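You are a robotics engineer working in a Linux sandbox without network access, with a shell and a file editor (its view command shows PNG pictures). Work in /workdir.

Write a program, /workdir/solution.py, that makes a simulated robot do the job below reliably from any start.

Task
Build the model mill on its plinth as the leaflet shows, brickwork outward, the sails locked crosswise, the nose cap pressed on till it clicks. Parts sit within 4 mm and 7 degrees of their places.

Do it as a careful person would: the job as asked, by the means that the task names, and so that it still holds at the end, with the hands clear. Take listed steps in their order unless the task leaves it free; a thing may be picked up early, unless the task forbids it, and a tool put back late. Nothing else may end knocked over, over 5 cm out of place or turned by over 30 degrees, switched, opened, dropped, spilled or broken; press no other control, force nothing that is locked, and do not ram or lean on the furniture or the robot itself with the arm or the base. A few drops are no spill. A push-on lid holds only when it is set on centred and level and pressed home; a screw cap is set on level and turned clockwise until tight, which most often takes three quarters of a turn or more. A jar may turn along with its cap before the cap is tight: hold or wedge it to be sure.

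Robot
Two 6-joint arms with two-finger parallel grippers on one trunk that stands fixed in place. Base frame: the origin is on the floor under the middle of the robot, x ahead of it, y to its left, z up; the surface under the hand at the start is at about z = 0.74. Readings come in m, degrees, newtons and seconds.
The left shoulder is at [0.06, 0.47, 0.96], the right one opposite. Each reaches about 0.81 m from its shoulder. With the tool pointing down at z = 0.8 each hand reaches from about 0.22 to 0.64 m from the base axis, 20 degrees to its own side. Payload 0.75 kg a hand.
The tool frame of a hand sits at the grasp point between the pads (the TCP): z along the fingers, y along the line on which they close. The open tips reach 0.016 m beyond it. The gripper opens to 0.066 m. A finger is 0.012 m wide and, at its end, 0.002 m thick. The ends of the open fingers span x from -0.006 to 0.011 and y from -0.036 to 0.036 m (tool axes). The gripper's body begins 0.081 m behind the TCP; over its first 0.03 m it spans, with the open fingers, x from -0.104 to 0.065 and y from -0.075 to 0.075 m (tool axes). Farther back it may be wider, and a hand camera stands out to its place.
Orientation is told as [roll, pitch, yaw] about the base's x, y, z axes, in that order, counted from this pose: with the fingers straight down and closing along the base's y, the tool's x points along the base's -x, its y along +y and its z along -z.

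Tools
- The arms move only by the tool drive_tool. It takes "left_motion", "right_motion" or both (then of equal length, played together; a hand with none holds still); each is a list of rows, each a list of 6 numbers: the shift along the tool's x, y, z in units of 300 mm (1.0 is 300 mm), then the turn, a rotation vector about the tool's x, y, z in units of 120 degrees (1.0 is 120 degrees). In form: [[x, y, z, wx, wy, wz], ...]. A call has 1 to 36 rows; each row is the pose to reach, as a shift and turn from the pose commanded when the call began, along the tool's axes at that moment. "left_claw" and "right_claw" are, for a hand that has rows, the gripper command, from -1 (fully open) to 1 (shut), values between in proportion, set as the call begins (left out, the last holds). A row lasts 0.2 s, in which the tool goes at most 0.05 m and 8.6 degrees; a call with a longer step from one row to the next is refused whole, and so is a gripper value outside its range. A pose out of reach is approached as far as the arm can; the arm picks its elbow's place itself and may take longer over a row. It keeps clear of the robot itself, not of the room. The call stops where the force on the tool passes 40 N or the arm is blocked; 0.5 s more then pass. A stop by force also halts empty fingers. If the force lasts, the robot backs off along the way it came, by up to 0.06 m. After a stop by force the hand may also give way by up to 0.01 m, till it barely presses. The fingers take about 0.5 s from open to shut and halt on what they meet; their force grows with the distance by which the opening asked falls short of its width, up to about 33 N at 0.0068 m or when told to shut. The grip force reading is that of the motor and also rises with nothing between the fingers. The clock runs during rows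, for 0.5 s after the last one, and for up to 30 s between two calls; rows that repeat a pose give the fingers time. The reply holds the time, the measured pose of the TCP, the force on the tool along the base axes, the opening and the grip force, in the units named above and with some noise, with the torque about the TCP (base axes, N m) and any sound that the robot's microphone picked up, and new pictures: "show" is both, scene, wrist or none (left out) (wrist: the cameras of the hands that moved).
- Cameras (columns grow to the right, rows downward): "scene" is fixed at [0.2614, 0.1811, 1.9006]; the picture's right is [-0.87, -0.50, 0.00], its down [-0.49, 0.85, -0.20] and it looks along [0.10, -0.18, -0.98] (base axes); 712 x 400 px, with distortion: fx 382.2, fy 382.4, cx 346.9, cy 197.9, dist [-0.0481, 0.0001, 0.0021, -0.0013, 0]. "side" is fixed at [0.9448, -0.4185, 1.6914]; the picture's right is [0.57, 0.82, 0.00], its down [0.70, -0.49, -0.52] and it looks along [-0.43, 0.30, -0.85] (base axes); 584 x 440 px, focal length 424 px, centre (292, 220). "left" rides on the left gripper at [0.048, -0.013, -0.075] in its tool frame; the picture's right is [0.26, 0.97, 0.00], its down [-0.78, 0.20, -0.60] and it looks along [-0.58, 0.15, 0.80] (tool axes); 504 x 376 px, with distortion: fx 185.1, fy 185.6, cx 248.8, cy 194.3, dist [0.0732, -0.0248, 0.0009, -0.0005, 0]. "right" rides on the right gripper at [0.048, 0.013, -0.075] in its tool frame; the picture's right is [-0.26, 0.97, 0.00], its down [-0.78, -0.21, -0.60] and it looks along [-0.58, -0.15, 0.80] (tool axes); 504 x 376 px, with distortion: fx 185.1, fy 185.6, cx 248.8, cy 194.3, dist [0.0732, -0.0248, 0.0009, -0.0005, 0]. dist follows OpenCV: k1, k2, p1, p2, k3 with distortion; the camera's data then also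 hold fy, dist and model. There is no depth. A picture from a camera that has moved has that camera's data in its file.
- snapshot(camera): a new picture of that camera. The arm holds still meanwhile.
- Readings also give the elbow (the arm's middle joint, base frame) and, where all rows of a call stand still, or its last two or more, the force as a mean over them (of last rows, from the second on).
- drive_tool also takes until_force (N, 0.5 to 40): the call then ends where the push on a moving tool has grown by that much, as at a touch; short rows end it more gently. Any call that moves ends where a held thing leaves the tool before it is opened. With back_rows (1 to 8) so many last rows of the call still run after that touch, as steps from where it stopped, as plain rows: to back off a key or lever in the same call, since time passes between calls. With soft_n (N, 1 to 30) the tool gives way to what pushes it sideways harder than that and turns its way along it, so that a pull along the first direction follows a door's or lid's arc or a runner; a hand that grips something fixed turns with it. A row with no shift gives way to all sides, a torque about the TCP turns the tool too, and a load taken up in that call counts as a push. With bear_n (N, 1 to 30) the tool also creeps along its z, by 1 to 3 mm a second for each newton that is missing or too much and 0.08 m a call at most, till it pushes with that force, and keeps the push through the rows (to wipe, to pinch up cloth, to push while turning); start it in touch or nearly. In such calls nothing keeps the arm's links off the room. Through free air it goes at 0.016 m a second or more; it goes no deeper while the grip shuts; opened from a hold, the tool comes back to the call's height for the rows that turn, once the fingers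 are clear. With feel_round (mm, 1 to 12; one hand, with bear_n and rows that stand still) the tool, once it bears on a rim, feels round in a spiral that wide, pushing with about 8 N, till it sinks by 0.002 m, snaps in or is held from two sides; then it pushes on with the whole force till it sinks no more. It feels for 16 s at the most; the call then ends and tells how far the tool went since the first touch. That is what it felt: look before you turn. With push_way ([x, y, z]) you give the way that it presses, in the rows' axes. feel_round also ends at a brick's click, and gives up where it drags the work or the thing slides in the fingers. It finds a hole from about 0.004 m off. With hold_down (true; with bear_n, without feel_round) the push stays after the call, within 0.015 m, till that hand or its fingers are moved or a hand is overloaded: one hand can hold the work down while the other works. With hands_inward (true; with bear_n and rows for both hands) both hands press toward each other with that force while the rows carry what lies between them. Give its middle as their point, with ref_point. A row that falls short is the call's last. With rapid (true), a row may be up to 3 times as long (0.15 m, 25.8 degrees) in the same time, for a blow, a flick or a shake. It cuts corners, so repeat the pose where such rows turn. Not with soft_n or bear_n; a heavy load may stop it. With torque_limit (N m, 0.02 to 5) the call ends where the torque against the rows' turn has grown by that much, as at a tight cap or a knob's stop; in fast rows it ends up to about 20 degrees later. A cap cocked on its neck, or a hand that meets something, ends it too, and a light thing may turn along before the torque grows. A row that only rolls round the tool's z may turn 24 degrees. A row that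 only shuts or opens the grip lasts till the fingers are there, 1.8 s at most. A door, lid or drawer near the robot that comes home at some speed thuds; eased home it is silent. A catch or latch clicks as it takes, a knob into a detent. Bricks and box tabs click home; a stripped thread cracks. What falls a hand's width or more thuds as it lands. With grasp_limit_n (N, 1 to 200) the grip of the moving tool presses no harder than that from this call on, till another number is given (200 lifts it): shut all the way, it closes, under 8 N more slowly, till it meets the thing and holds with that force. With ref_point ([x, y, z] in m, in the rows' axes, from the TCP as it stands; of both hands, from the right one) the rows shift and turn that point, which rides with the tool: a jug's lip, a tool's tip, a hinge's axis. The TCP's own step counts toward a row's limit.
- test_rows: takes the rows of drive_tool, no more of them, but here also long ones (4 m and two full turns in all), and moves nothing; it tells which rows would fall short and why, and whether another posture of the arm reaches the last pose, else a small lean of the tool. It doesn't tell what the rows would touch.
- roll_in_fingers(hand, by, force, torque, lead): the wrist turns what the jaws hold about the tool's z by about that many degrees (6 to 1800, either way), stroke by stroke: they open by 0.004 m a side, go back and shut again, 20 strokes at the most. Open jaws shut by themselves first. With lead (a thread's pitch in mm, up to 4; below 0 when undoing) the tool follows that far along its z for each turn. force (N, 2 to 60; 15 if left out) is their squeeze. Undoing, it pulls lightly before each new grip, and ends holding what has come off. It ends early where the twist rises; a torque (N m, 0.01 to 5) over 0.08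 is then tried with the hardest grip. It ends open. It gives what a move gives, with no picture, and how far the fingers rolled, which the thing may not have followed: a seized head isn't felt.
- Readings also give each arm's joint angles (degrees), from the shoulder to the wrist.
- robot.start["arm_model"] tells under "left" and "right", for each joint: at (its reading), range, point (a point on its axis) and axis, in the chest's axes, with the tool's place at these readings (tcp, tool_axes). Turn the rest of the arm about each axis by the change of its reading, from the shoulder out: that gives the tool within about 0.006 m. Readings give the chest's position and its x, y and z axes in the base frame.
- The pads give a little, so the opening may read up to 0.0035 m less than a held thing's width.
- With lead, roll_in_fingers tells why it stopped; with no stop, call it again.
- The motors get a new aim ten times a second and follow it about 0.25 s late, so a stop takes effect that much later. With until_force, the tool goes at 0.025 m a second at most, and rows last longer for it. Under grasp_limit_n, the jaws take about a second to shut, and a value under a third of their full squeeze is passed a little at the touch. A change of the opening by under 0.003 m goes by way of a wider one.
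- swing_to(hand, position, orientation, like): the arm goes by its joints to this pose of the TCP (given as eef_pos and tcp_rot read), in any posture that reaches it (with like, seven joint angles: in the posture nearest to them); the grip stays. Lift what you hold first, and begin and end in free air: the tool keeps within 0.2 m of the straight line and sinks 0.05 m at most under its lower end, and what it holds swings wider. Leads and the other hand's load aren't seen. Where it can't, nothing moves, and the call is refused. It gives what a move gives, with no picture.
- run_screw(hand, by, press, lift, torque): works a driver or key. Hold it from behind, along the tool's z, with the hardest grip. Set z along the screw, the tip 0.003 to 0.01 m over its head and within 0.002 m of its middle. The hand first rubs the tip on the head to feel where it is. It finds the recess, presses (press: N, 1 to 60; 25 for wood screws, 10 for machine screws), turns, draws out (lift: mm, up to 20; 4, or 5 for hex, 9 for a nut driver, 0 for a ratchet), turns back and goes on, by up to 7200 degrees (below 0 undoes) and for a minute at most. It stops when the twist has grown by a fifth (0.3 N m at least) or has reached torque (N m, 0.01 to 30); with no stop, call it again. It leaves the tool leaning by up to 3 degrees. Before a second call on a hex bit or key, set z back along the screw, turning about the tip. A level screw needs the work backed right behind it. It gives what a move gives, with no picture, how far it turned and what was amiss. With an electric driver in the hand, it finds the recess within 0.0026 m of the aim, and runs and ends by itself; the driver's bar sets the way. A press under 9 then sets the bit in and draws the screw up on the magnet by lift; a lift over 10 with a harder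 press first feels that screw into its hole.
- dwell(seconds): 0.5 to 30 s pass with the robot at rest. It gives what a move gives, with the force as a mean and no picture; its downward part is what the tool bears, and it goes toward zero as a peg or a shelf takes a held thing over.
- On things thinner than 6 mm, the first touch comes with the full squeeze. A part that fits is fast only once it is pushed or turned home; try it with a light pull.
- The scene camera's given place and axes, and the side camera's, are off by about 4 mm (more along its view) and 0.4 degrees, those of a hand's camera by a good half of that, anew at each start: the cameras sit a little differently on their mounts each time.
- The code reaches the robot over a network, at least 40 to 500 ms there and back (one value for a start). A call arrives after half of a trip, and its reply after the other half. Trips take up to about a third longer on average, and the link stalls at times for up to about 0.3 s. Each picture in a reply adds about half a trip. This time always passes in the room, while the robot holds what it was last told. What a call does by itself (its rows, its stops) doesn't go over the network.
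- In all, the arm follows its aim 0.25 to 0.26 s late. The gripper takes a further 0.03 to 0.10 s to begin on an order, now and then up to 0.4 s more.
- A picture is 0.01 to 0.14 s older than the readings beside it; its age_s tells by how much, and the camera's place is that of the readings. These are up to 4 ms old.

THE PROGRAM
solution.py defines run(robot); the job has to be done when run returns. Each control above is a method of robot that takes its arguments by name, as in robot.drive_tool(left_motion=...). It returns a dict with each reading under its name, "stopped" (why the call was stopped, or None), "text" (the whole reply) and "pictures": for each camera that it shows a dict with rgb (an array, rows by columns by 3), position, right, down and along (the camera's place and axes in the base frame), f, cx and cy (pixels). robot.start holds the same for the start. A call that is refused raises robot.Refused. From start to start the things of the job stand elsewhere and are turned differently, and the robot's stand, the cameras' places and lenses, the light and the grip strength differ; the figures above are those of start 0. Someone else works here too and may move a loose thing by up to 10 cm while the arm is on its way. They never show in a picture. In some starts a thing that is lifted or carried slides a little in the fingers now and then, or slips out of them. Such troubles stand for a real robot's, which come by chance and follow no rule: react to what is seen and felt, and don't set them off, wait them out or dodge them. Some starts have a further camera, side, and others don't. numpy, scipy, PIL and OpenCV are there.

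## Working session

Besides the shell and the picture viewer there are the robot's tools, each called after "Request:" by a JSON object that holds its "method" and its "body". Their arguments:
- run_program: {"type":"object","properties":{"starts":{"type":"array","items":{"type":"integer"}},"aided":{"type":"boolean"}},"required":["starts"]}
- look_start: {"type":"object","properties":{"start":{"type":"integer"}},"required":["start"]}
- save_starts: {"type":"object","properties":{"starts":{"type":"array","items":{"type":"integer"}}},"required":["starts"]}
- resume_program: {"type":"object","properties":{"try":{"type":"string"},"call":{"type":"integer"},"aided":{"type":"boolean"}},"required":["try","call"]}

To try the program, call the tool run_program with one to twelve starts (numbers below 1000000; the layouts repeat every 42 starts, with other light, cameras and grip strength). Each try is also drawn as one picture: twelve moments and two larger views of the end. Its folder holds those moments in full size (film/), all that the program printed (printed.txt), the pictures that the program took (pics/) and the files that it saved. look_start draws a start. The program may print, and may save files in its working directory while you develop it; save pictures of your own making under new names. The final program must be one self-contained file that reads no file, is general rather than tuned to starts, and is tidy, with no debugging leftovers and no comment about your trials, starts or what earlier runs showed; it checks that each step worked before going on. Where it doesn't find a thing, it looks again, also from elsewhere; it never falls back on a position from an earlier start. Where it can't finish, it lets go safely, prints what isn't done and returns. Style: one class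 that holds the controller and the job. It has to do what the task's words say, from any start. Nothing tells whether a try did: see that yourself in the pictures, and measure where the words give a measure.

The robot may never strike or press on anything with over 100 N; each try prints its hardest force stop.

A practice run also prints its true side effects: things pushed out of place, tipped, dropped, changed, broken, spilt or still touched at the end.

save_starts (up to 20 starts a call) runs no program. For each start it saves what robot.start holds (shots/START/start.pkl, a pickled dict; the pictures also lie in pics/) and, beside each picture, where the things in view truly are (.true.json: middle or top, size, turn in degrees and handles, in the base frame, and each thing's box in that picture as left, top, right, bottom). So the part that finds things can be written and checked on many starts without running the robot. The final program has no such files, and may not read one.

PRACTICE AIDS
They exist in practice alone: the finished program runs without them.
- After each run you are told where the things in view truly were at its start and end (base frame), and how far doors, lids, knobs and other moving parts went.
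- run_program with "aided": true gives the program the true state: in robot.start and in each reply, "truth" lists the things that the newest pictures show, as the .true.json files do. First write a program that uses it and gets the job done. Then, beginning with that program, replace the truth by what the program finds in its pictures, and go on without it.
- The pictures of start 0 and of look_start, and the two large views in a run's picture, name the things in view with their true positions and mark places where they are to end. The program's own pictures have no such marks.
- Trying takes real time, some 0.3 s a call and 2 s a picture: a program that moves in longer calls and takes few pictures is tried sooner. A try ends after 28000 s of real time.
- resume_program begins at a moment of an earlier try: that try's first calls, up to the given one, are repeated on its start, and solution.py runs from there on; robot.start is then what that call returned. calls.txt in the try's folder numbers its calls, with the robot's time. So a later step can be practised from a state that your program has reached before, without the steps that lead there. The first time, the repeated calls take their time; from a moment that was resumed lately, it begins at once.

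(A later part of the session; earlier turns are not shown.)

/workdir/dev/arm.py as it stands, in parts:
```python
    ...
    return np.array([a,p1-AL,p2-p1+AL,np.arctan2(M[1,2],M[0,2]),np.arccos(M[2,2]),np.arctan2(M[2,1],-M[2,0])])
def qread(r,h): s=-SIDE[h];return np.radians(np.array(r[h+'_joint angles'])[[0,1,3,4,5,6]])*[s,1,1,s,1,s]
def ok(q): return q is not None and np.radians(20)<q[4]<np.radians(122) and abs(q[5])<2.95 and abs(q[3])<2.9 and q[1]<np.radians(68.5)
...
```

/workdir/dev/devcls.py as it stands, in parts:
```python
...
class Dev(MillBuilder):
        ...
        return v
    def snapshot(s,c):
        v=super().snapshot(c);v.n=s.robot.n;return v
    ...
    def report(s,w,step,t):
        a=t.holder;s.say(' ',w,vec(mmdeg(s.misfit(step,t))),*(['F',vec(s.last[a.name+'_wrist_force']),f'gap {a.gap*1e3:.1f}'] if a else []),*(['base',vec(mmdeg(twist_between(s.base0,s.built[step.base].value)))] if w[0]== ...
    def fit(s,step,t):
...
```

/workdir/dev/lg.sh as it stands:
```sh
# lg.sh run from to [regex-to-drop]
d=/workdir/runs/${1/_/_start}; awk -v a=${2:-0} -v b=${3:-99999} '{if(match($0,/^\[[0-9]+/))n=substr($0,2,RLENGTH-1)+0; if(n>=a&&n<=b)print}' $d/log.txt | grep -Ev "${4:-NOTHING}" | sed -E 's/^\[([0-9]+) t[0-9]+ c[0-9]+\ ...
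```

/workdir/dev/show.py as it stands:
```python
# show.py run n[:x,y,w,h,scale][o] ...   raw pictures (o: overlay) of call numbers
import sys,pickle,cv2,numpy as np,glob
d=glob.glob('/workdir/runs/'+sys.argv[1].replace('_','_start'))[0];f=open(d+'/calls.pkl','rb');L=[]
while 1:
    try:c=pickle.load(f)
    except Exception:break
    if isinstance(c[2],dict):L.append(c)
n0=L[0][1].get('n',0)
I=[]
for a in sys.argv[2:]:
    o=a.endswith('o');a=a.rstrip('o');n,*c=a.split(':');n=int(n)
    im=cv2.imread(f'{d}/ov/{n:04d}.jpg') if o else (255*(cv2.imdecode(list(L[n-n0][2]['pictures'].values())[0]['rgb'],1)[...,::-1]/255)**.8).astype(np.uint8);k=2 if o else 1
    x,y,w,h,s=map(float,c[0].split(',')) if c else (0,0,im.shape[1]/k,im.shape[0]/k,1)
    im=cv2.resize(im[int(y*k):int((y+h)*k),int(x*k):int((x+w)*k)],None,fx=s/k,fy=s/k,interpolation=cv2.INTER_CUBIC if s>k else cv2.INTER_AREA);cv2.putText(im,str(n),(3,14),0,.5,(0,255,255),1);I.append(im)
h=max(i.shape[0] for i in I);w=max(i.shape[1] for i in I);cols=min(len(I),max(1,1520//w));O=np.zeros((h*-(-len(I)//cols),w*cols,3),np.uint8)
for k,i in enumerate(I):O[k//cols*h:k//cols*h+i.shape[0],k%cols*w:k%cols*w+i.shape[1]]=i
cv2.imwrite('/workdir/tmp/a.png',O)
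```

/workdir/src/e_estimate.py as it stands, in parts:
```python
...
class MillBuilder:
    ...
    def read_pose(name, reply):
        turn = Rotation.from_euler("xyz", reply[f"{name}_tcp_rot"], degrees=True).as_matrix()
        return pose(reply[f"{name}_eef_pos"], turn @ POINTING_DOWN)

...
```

View /workdir/tmp/a.png

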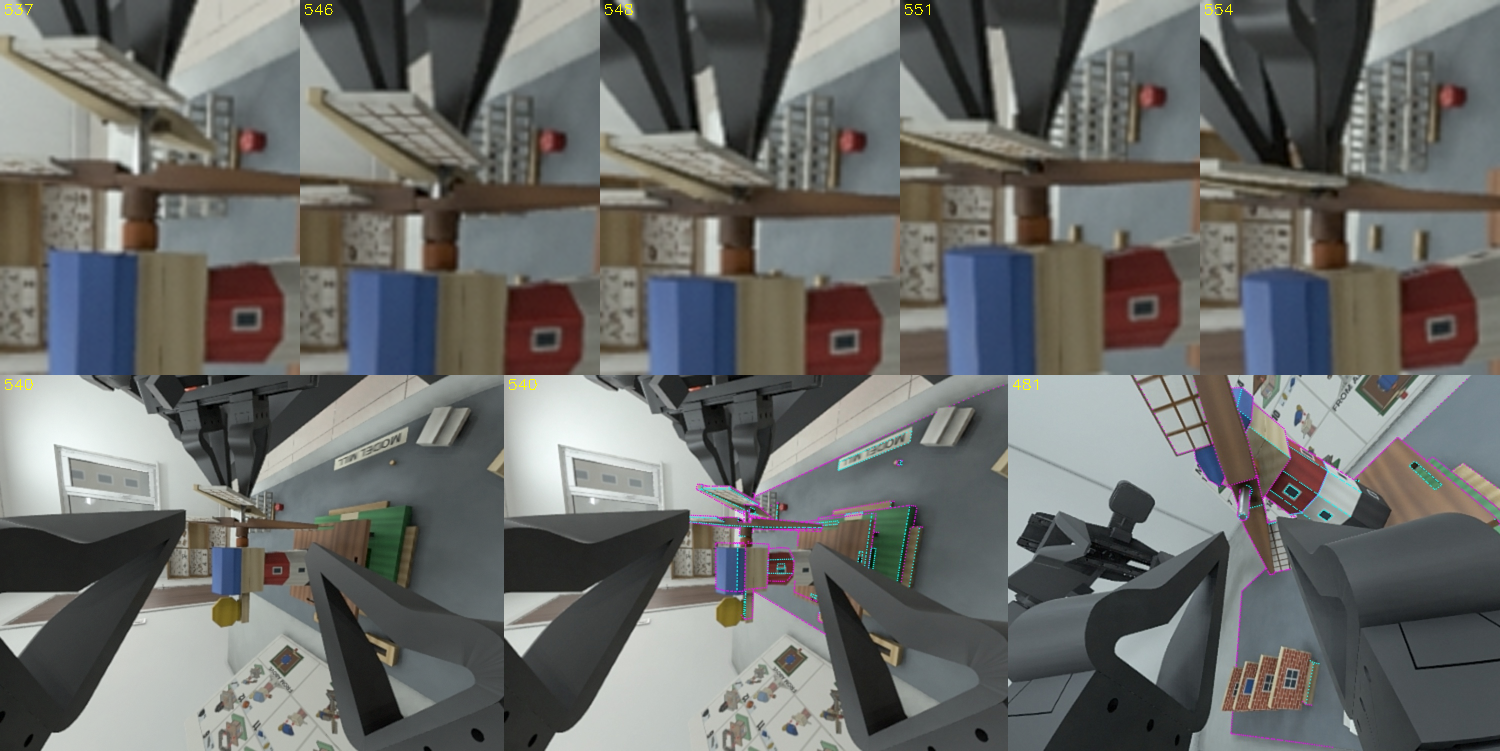

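```bash
cd /workdir; for s in 5 8; do bash dev/lg.sh 019_$s 75 2000 'look|STEP|lined|pushed|saw|home|seen |inspect .*\.[789][0-9] |DONE' | sed -E 's/ at \[.*dir.*//' | tail -n +13; echo; done
```

```text
180 took gap 22.7 22.7 [.5 -.1 .2 -.7 -.5 .7]
180 fit medium storey right [48.1 47.2 45.9 6.3 77.2 141.5]
244 left [0 .4 .1 -.3 0 -.3] base [1 1.8 -.4 .1 -.1 .2]
249 take left narrow storey cost .3 w 24 slant 0
262 took gap 22.7 22.7 [.9 -.3 -.3 -.5 .3 .1]
262 fit narrow storey left [-58.9 42.8 49.9 24.2 74 -63.9]
288 left [.1 -.2 -.1 -.2 -.1 -.2] base [-.3 .2 .2 0 .1 0]
293 take right head cost .5 w 40 slant 0
303 took gap 39.4 39.4 [0 -.2 .8 -.1 .1 .1]
303 fit head right [60.1 43.6 47.5 -29.6 76.3 67.8]
327 left [.1 -.3 .1 -.4 0 -.4] base [.2 0 .1 .4 0 .5]
327 take right fantail cost .6 w 4 slant 0
341 took gap 2.9 2.9 [2.3 -.3 -.4 .1 -.5 .5]
341 fit fantail right [59.5 44.7 46.2 -43.3 70 -108.3]
371 left [-2 -.6 5.7 -2 -23.3 .4] base [-1.3 .2 -.6 .5 .1 -1.2]
371 TROUBLE the fantail does not sit in its place add/fit/fit
375 take left fantail cost 2.6 w 4 slant 0
390 took gap 2.7 2.7 [1.8 -.1 -.4 .1 3.1 -.4]
390 fit fantail left [-57.1 45.1 42.1 33.6 71.4 -62.1]
424 left [.3 0 .5 -.7 .2 -.3] base [.4 0 .1 .1 0 1.7]
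424 take left roof cost 1.2 w 46 slant 0
439 took gap 44.9 44.9 [-1.1 .6 -.4 .1 0 0]
439 fit roof left [-63.1 36.9 61.1 41.8 66.8 -76.5]
474 left [-.2 -.2 -.1 .2 -.3 0] base [.5 -.6 .2 -.3 .2 0]
478 take left ring cost 2.6 w 16 slant 0
489 took gap 13.9 13.9 [2.1 -.7 .2 -.5 -.1 .2]
489 fit ring left [-73.3 43.5 83.3 96.7 78 142.7]
516 left [0 -.4 .9 -.9 -1.5 0] base [2 -.9 -.2 .1 -.4 1.1]
521 take right dark sail cost .7 w 16 slant 0
537 took gap 15.1 15.1 [-2.1 .1 .6 -2.9 -.7 .7]
537 fit dark sail right [74.1 33.7 94.2 -99 62.3 -3.8]
561 left [-.6 -.6 1.8 3.8 -3.4 0] base [.4 .7 .2 -.6 .2 -2.3]
561 TROUBLE the dark sail does not sit in its place add/fit/fit
565 take left dark sail cost 1 w 16 slant 0
579 took gap 15.2 15.2 [-.4 -.2 -1.5 -.9 .1 .7]
579 fit dark sail left [-74.5 49.4 56.2 65.5 90.1 123]
601 left [-.5 -.7 2 2.7 -3.6 0] base [.2 -.6 0 -.1 .1 .5]
601 take right light sail cost 1.9 w 16 slant 0
615 took gap 14.8 14.8 [1.2 -.2 -.7 -1.3 .3 0]
615 fit light sail right [76.9 57.2 43.9 -75.9 97.6 -120.2]
675 left [-5.9 -2.8 -6.9 -1.7 8.5 27.6] base [25.9 -1.4 -.5 8.1 14.5 -34.8]
675 TROUBLE the light sail does not sit in its place add/fit/fit
   SOUND 678 heard: thud
679 inspect light sail .39 [0 0 0 0 0 0] at [-42.7 -21.7 215.9] up [.8 -.6 0]
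679 search light sail
687 found .91 [-90.9 -86.7 14.9] up [.1 -.2 1]
692 take right light sail cost 8.5 w 16 slant 0
705 took gap 15 15 [-.2 -.2 1.1 -.3 .2 -.2]
705 change pass [-115 -108.4 97.3] up [-.8 -.5 .5]
708 take left light sail cost 8.5 w 10 slant 0
724 took gap 9 9 [-.5 .2 1 .7 -.5 1.4]
724 fit light sail left [-52.2 19.7 85.2 -19.3 37.3 -144.9]
   SOUND 834 heard: thud
834 TROUBLE the left arm does not reach that far add/fit/fit/let_go/back_off/glide/follow
840 take right nose cap cost 3.8 w 18 slant 0
853 took gap 17.3 17.3 [6.7 -1.7 1.9 .8 -5.4 -1.3]
853 fit nose cap right [65.8 21.1 113.8 -142.4 35.1 46.9]
   SOUND 891 heard: thud
894 left [1.4 1.7 -25.7 -.3 .5 0] base [-7.2 -2.4 -20 17.7 2.6 -20]
894 TROUBLE the nose cap does not sit in its place add/fit/fit
898 inspect light sail .40 [0 0 0 0 0 0] at [-108.2 34.6 198.5] up [.5 -.7 .5]
898 search light sail
907 found .85 [-66.5 88 11.9] up [0 -.1 -1]
911 inspect nose cap .26 [0 0 0 0 0 0] at [-44 21 186.2] up [1 .3 .1]
911 search nose cap
918 found .77 [-106.4 10.7 10.1] up [.1 0 1]
922 TROUBLE no grasp was found for the nose cap add/fetch/pick_up/choose_pick
922 END 9 dark sail 281

188 take left narrow storey cost .2 w 24 slant 0
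199 took gap 22.8 22.8 [1.1 -.2 -.1 -.2 .2 -.2]
199 fit narrow storey left [-59.1 42.7 50.4 23.8 73.5 -63]
223 left [.1 -.3 0 -.2 0 .2] base [-.3 .4 0 .2 .4 -.1]
228 take right head cost .7 w 40 slant 0
240 took gap 39.7 39.7 [0 -.3 -.1 0 0 -.1]
240 fit head right [59.8 39.3 54.1 -26.8 71.7 63.9]
263 left [.3 .1 -.1 -.3 .2 -.6] base [.3 0 .1 .4 -.1 .3]
263 take right fantail cost .6 w 4 slant 0
277 took gap 2.9 2.9 [-.7 -.3 -.4 0 .6 .8]
277 fit fantail right [58.7 41 51.1 -40.2 66.5 68.1]
295 left [.2 0 0 .1 .2 .4] base [-.8 -.3 -.3 .1 -.1 -.8]
299 take left roof cost 2.1 w 54 slant 0
313 took gap 53 53 [-.2 -.1 .6 -.3 -.3 -.5]
313 fit roof left [-42.4 35.2 56.2 -26.7 69.5 53.6]
331 left [.1 -.1 -.1 .3 -.1 .1] base [.2 -.1 .3 0 0 .1]
336 TROUBLE the left arm was stopped: stopped in row 3 (left hand): the arm was blocked (upper arm on something outside); the commanded pose is now the measured one add/f
343 take left ring cost 2.8 w 16 slant 0
357 took gap 14.9 14.9 [.7 -.4 .5 0 1.3 .1]
357 fit ring left [-73.3 44.6 82 95.9 78.3 -34.8]
405 left [9.8 -22 8.4 -6.6 -6 0] base [1.1 .9 -.1 -.1 -.1 -1]
405 TROUBLE the ring does not sit in its place add/fit/fit
409 inspect ring .21 [0 0 0 0 0 0] at [-31.6 -21.5 213.8] up [1 -.1 -.1]
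413 take right dark sail cost .7 w 16 slant 0
430 took gap 15.5 15.5 [-2.4 -.4 1.1 .3 -.5 -.3]
430 fit dark sail right [71.4 24.9 101.9 -94.9 45.4 -10.8]
   SOUND 431 heard: thud
458 left [-1 -.6 -3.1 4 -3.7 0] base [.6 -.3 -.6 -.2 .1 -3.5]
458 TROUBLE the dark sail does not sit in its place add/fit/fit
462 take left dark sail cost 1 w 16 slant 0
474 took gap 15.7 15.7 [-.1 -.1 -.3 .7 -.2 .3]
474 fit dark sail left [-74 46 62.3 66.3 84.9 -55.9]
499 left [-.4 -.8 -3 1.6 -2.6 0] base [.9 -.4 .1 0 -.3 .9]
499 TROUBLE the dark sail does not sit in its place add/fit/fit
503 take left dark sail cost 1 w 16 slant 0
514 took gap 15.4 15.4 [-1.2 -.1 -.3 .9 -.4 .3]
514 fit dark sail left [-73.9 47.5 59.4 66 86.4 -54.9]
536 left [-.2 -1 -2.9 1.4 -3.1 0] base [-.1 .1 -.2 .1 0 .9]
536 TROUBLE the dark sail does not sit in its place add/fit/fit
536 END 7 roof 271
```

```bash
cd /workdir; bash dev/lg.sh 019_4 74 100 'look' | cut -c1-150; bash dev/lg.sh 019_6 245 280 'look|^ ' | cut -c1-150| head -12; cat > dev/calls.py <<'E'
# calls.py run from to : motion calls with readings
import sys,pickle,numpy as np
f=open('/workdir/runs/'+sys.argv[1].replace('_','_start')+'/calls.pkl','rb');n=-1;a,b=map(int,sys.argv[2:4])
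while 1:
    try:k,kw,r=pickle.load(f)
    except Exception:break
    if not isinstance(r,dict):continue
    n+=1
    if a<=n<=b:
        if k=='snapshot':print(n,'snap',kw['camera']);continue
        h='left' if 'left_motion' in kw or kw.get('hand')=='left' else 'right';j=r[h+'_joint angles']
        print(n,k[:5],h[0],len(kw.get(h+'_motion',[])),f't{r["time"]:.0f}',' '.join(f'{x*1e3:.1f}' for x in r[h+'_eef_pos']),'J',*(j[:2]+j[3:]),'F',*r[h+'_wrist_force'],f'g{r[h+"_finger_gap"]*1e3:.1f}',(r['stopped'] or '')[:17])
E
python3 dev/calls.py 019_6 259 267; python3 dev/calls.py 019_8 331 337;python3 dev/show.py 019_6 262 266 266o
```

```text
83 took gap 3.1 3.1 [.6 -.2 1 7.4 -1.5 -.7]
83 change lay [-21.2 283.8 13] up [.9 0 .4]
84 STEP deck
84 change lay [-21.2 283.8 13] up [.9 0 .4]
85 STEP deck
85 change lay [-21.2 283.8 13] up [.9 0 .4]
91 END 0 plinth 239
246 seen [-.2 .3 0 -.2 .1 .1] F [-2.4 -2.4 -1.4] gap 41 base [0 -.2 0 -.3 -.1 .1]
251 left [-.3 .3 -.2 -.1 .3 -.1] base [.1 -.3 0 -.4 -.2 .4]
251 DONE head
251 STEP fantail
251 take right fantail cost 12 w 4 slant 18 at [-9.5 -.2 16.7] dir [.8 -.3 -.5]
265 took gap 5.1 4.9 [.2 .2 .8 -7.3 .4 .6]
265 change pass [-113.4 -106.9 147.7] up [.4 0 .9]
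267 TROUBLE the right arm was stopped: stopped in row 5 (right hand): the force on the tool passed its limit at 40 N (the readings are from after the 
267 STEP fantail
267 change pass [-113.4 -106.9 147.7] up [.4 0 .9]
268 TROUBLE the right arm was stopped: stopped in row 6 (right hand): the force on the tool passed its limit at 40 N (the readings are from after the 
268 STEP fantail
259 drive r 4 t494 599.2 -8.2 784.8 J 32.3 66.4 50.9 74.4 32.2 -103.4 F 3.7 2.8 -1.4 g17.0 
260 drive r 3 t496 599.2 -9.4 782.7 J 32.2 66.6 50.7 73.5 32.2 -102.2 F -1.3 -0.4 -0.2 g17.0 
261 snap right
262 drive r 3 t498 599.4 -9.0 783.6 J 32.2 66.6 50.5 73.4 32.5 -102.3 F -1.6 -1.2 0.1 g17.0 
263 drive r 1 t499 599.0 -8.7 783.6 J 32.2 66.6 50.5 73.4 32.5 -102.3 F 4.7 2.5 0.5 g5.1 
264 drive r 8 t502 594.6 -12.7 785.3 J 32.2 65.2 52.0 70.1 33.1 -99.1 F 14.0 8.9 -12.9 g4.9 
265 snap right
266 drive l 21 t508 250.9 381.1 1017.9 J 25.1 -35.0 129.8 -0.1 75.1 44.2 F -0.8 -0.4 0.0 g65.9 
267 drive r 22 t510 594.3 -12.5 789.3 J 32.1 64.7 52.1 69.4 33.6 -99.1 F -4.9 -2.8 0.8 g4.6 stopped in row 5 
331 snap right
332 drive l 19 t562 403.0 130.3 822.1 J 32.0 51.1 64.0 32.2 90.1 -45.9 F -1.6 1.3 0.1 g66.3 
333 snap left
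334 drive l 21 t568 104.5 325.8 1019.6 J 28.0 -35.2 137.2 32.5 98.0 -63.2 F 3.1 -0.8 1.8 g66.3 
335 drive l 26 t570 36.0 352.2 972.5 J 34.2 -35.6 151.6 34.1 98.1 -101.6 F 3.1 -0.8 1.2 g66.3 
336 drive l 5 t571 29.9 332.0 983.5 J 41.0 -39.9 150.1 38.5 94.0 -87.1 F 1.3 -0.2 -0.1 g66.3 stopped in row 3 
337 drive l 10 t574 268.1 178.5 920.4 J 38.1 7.9 113.5 33.3 66.7 -65.7 F -5.0 2.4 -0.3 g66.3 Traceback (most recent call last):
  File "/workdir/dev/show.py", line 12, in <module>
    im=cv2.imread(f'{d}/ov/{n:04d}.jpg') if o else (255*(cv2.imdecode(list(L[n-n0][2]['pictures'].values())[0]['rgb'],1)[...,::-1]/255)**.8).astype(np.uint8);k=2 if o else 1
                                                                      ~~~~~~~~~~~~~~~~~~~~~~~~~~~~~~~~~~~~~^^^
IndexError: list index out of range
```

```bash
cd /workdir; python3 dev/calls.py 019_4 81 87; python3 dev/calls.py 019_7 80 86; bash dev/lg.sh 019_7 74 100 'look' | cut -c1-150; python3 dev/show.py 019_6 261:130,60,250,190,2 265:130,60,250,190,2 265:130,60,250,190,2o
```

```text
81 drive l 1 t150 609.0 64.2 801.0 J 27.2 63.8 46.0 49.1 46.8 -86.4 F -3.9 3.2 0.7 g3.1 
82 drive l 8 t153 605.1 67.8 802.9 J 27.2 63.0 46.4 47.0 48.3 -84.3 F 20.7 -10.2 -15.0 g3.1 
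83 snap left
84 drive l 24 t156 603.5 70.7 804.6 J 27.1 62.0 48.0 46.8 48.0 -85.5 F -9.3 5.7 1.5 g3.1 stopped in row 5 
85 drive l 24 t159 603.6 75.0 810.6 J 26.9 60.9 48.6 45.5 48.5 -81.9 F -11.4 6.4 2.2 g2.8 stopped in row 6 
86 drive l 23 t165 486.1 363.1 811.4 J 13.8 41.6 77.4 0.6 80.6 -2.8 F -2.0 0.3 -1.6 g2.8 
87 swing l 0 t166 486.6 362.9 811.4 J 13.8 41.6 77.4 0.6 80.4 -2.8 F 1.5 -0.6 -0.2 g2.8 
80 drive r 3 t156 643.5 -44.5 801.6 J 32.5 64.0 46.8 32.5 24.9 -68.8 F -7.4 -4.6 0.5 g17.2 
81 snap right
82 drive r 3 t158 646.5 -44.5 803.8 J 32.5 64.0 46.7 32.6 23.9 -68.6 F 3.1 1.9 -0.2 g17.2 
83 drive r 3 t159 642.5 -45.0 798.7 J 32.6 63.9 47.4 32.5 24.2 -69.0 F -6.3 -3.5 0.6 g17.2 
84 drive r 3 t160 643.5 -42.9 802.8 J 32.6 63.9 46.8 32.9 24.6 -68.9 F -1.3 0.2 0.3 g17.2 
85 drive r 3 t161 644.2 -43.4 802.9 J 32.6 63.9 46.9 33.0 24.2 -69.3 F 1.0 1.0 0.4 g17.2 
86 drive r 1 t162 644.3 -43.7 803.0 J 32.6 63.9 46.8 32.6 24.2 -68.7 F -2.1 -0.6 1.0 g6.2 
87 took gap 6.2 0 
87 STEP back window wall
87 take left left window wall cost 8.7 w 6 slant 0 at [21 0 41] dir [-.5 0 -.9]
```

View /workdir/tmp/a.png

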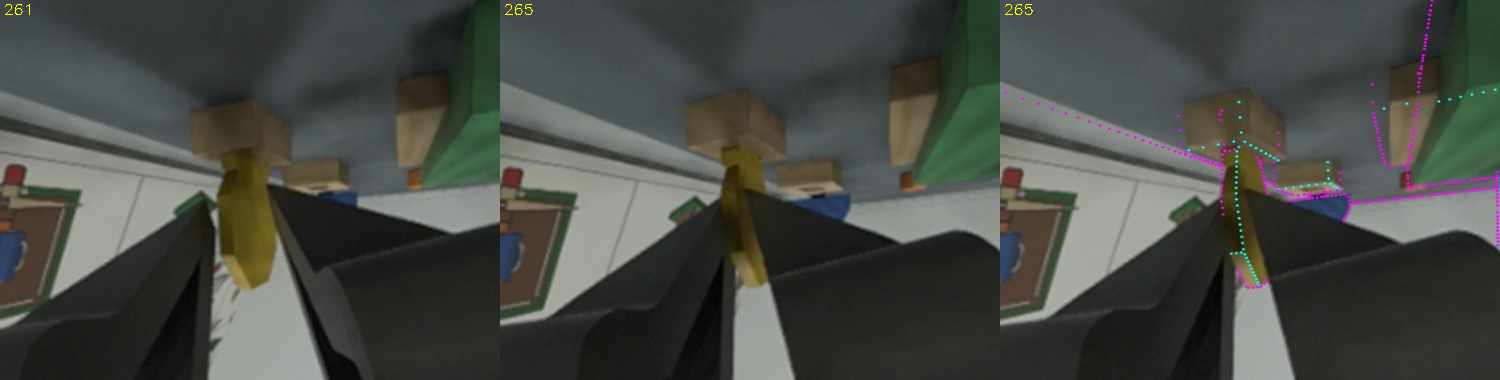

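```bash
cd /workdir; bash dev/lg.sh 019_5 625 675 'look|lined|pushed' | sed -E 's/ F \[[^]]*\] gap [0-9.]*//'; bash dev/lg.sh 019_8 370 405 'look|lined' | sed -E 's/ F \[[^]]*\] gap [0-9.]*//'; python3 dev/show.py 019_5 622o 645o 667o
```

```text
633 saw [-12.4 .2 25.3 -2.1 3.4 7.1] base [.3 .3 -1.8 4.9 .6 -1.5]
635 saw [-7.4 2 24.8 -1.4 -2 0] base [.9 4.5 -6.6 2.5 2.4 -1.5]
646 saw [2.4 1.4 29.7 0 2.4 6.3] base [1.1 10.6 -11.6 -.1 4.8 -2]
657 saw [-1.1 3.3 16.2 -6 3.7 6.5] base [15.5 -2.5 -5.5 2.4 11.7 -8.7]
667 saw [2 -.6 5.1 0 -.1 .2] base [22.9 -8.4 -6.5 2.5 12.9 -6.3]
668 home 2.5 [1.8 -.2 -1.3 .1 -.3 -.1]
670 seen [-2.2 -.4 -.8 1.9 3.2 22.9] base [24.1 -4.6 -7.4 3.1 11.2 -29.5]
675 left [-5.9 -2.8 -6.9 -1.7 8.5 27.6] base [25.9 -1.4 -.5 8.1 14.5 -34.8]
675 TROUBLE the light sail does not sit in its place add/fit/fit
675 STEP light sail
372 pushed [0 -1 52 -.1 .1 0]
373 saw [.1 -1.5 53.2 .7 .2 0] base [.5 -.1 -.1 -.1 -.5 .5]
374 pushed [1.3 -1.9 50.1 -.4 -.1 0]
375 saw [2.2 -3.7 53 .2 .2 0] base [3.2 -.3 -.7 -3.2 -.9 .2]
381 pushed [.7 -1.7 53.2 -.4 -.1 0]
382 saw [.8 -1.7 54.2 -.5 -1 0] base [1.7 4 -1.4 8.1 0 .8]
388 pushed [.1 -.8 52.4 -.4 .1 0]
389 saw [-.1 -1.2 53.9 3.4 2.9 0] base [1.7 -.1 -.2 .1 -.7 1.2]
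390 pushed [1.1 .4 47.6 0 .1 0]
391 saw [.6 .3 46.9 -.2 .9 0] base [1.1 -.2 -.2 .1 -.7 .9]
392 home 2.5 [11.2 -8.4 7.1 -1.2 -1 0]
394 seen [11.3 -9 8.5 .6 -.7 0] base [1.1 -.2 -.2 .1 -.7 .9]
395 home 4 [9.9 -10.8 8.1 -1.7 -.9 0]
397 seen [11.6 -13.3 8.6 -3 -.5 0] base [1.1 -.2 -.2 .1 -.7 .9]
398 home 6 [10.7 -10.2 6.3 -1.4 -1.2 0]
400 seen [11.1 -11.3 8 -2.3 -1.1 0] base [1.1 -.2 -.2 .1 -.7 .9]
405 left [9.8 -22 8.4 -6.6 -6 0] base [1.1 .9 -.1 -.1 -.1 -1]
405 TROUBLE the ring does not sit in its place add/fit/fit
405 STEP ring[ WARN:0@0.103] global loadsave.cpp:275 findDecoder imread_('/workdir/runs/019_start5/ov/0622.jpg'): can't open/read file: check file path/integrity
Traceback (most recent call last):
  File "/workdir/dev/show.py", line 13, in <module>
    x,y,w,h,s=map(float,c[0].split(',')) if c else (0,0,im.shape[1]/k,im.shape[0]/k,1)
                                                        ^^^^^^^^
AttributeError: 'NoneType' object has no attribute 'shape'
```

```bash
cd /workdir; ls; wc -l src/*.py
```

```text
dev
ed.py
mk.py
pics
runs
shots
solution.py
src
start0
tmp
   288 src/a_geometry.py
   180 src/b_models.py
   217 src/c_pictures.py
   202 src/d_arm.py
   252 src/e_estimate.py
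   214 src/f_motion.py
   237 src/g_search.py
   142 src/h_plan.py
   276 src/i_job.py
     4 src/z_end.py
  2012 total
```

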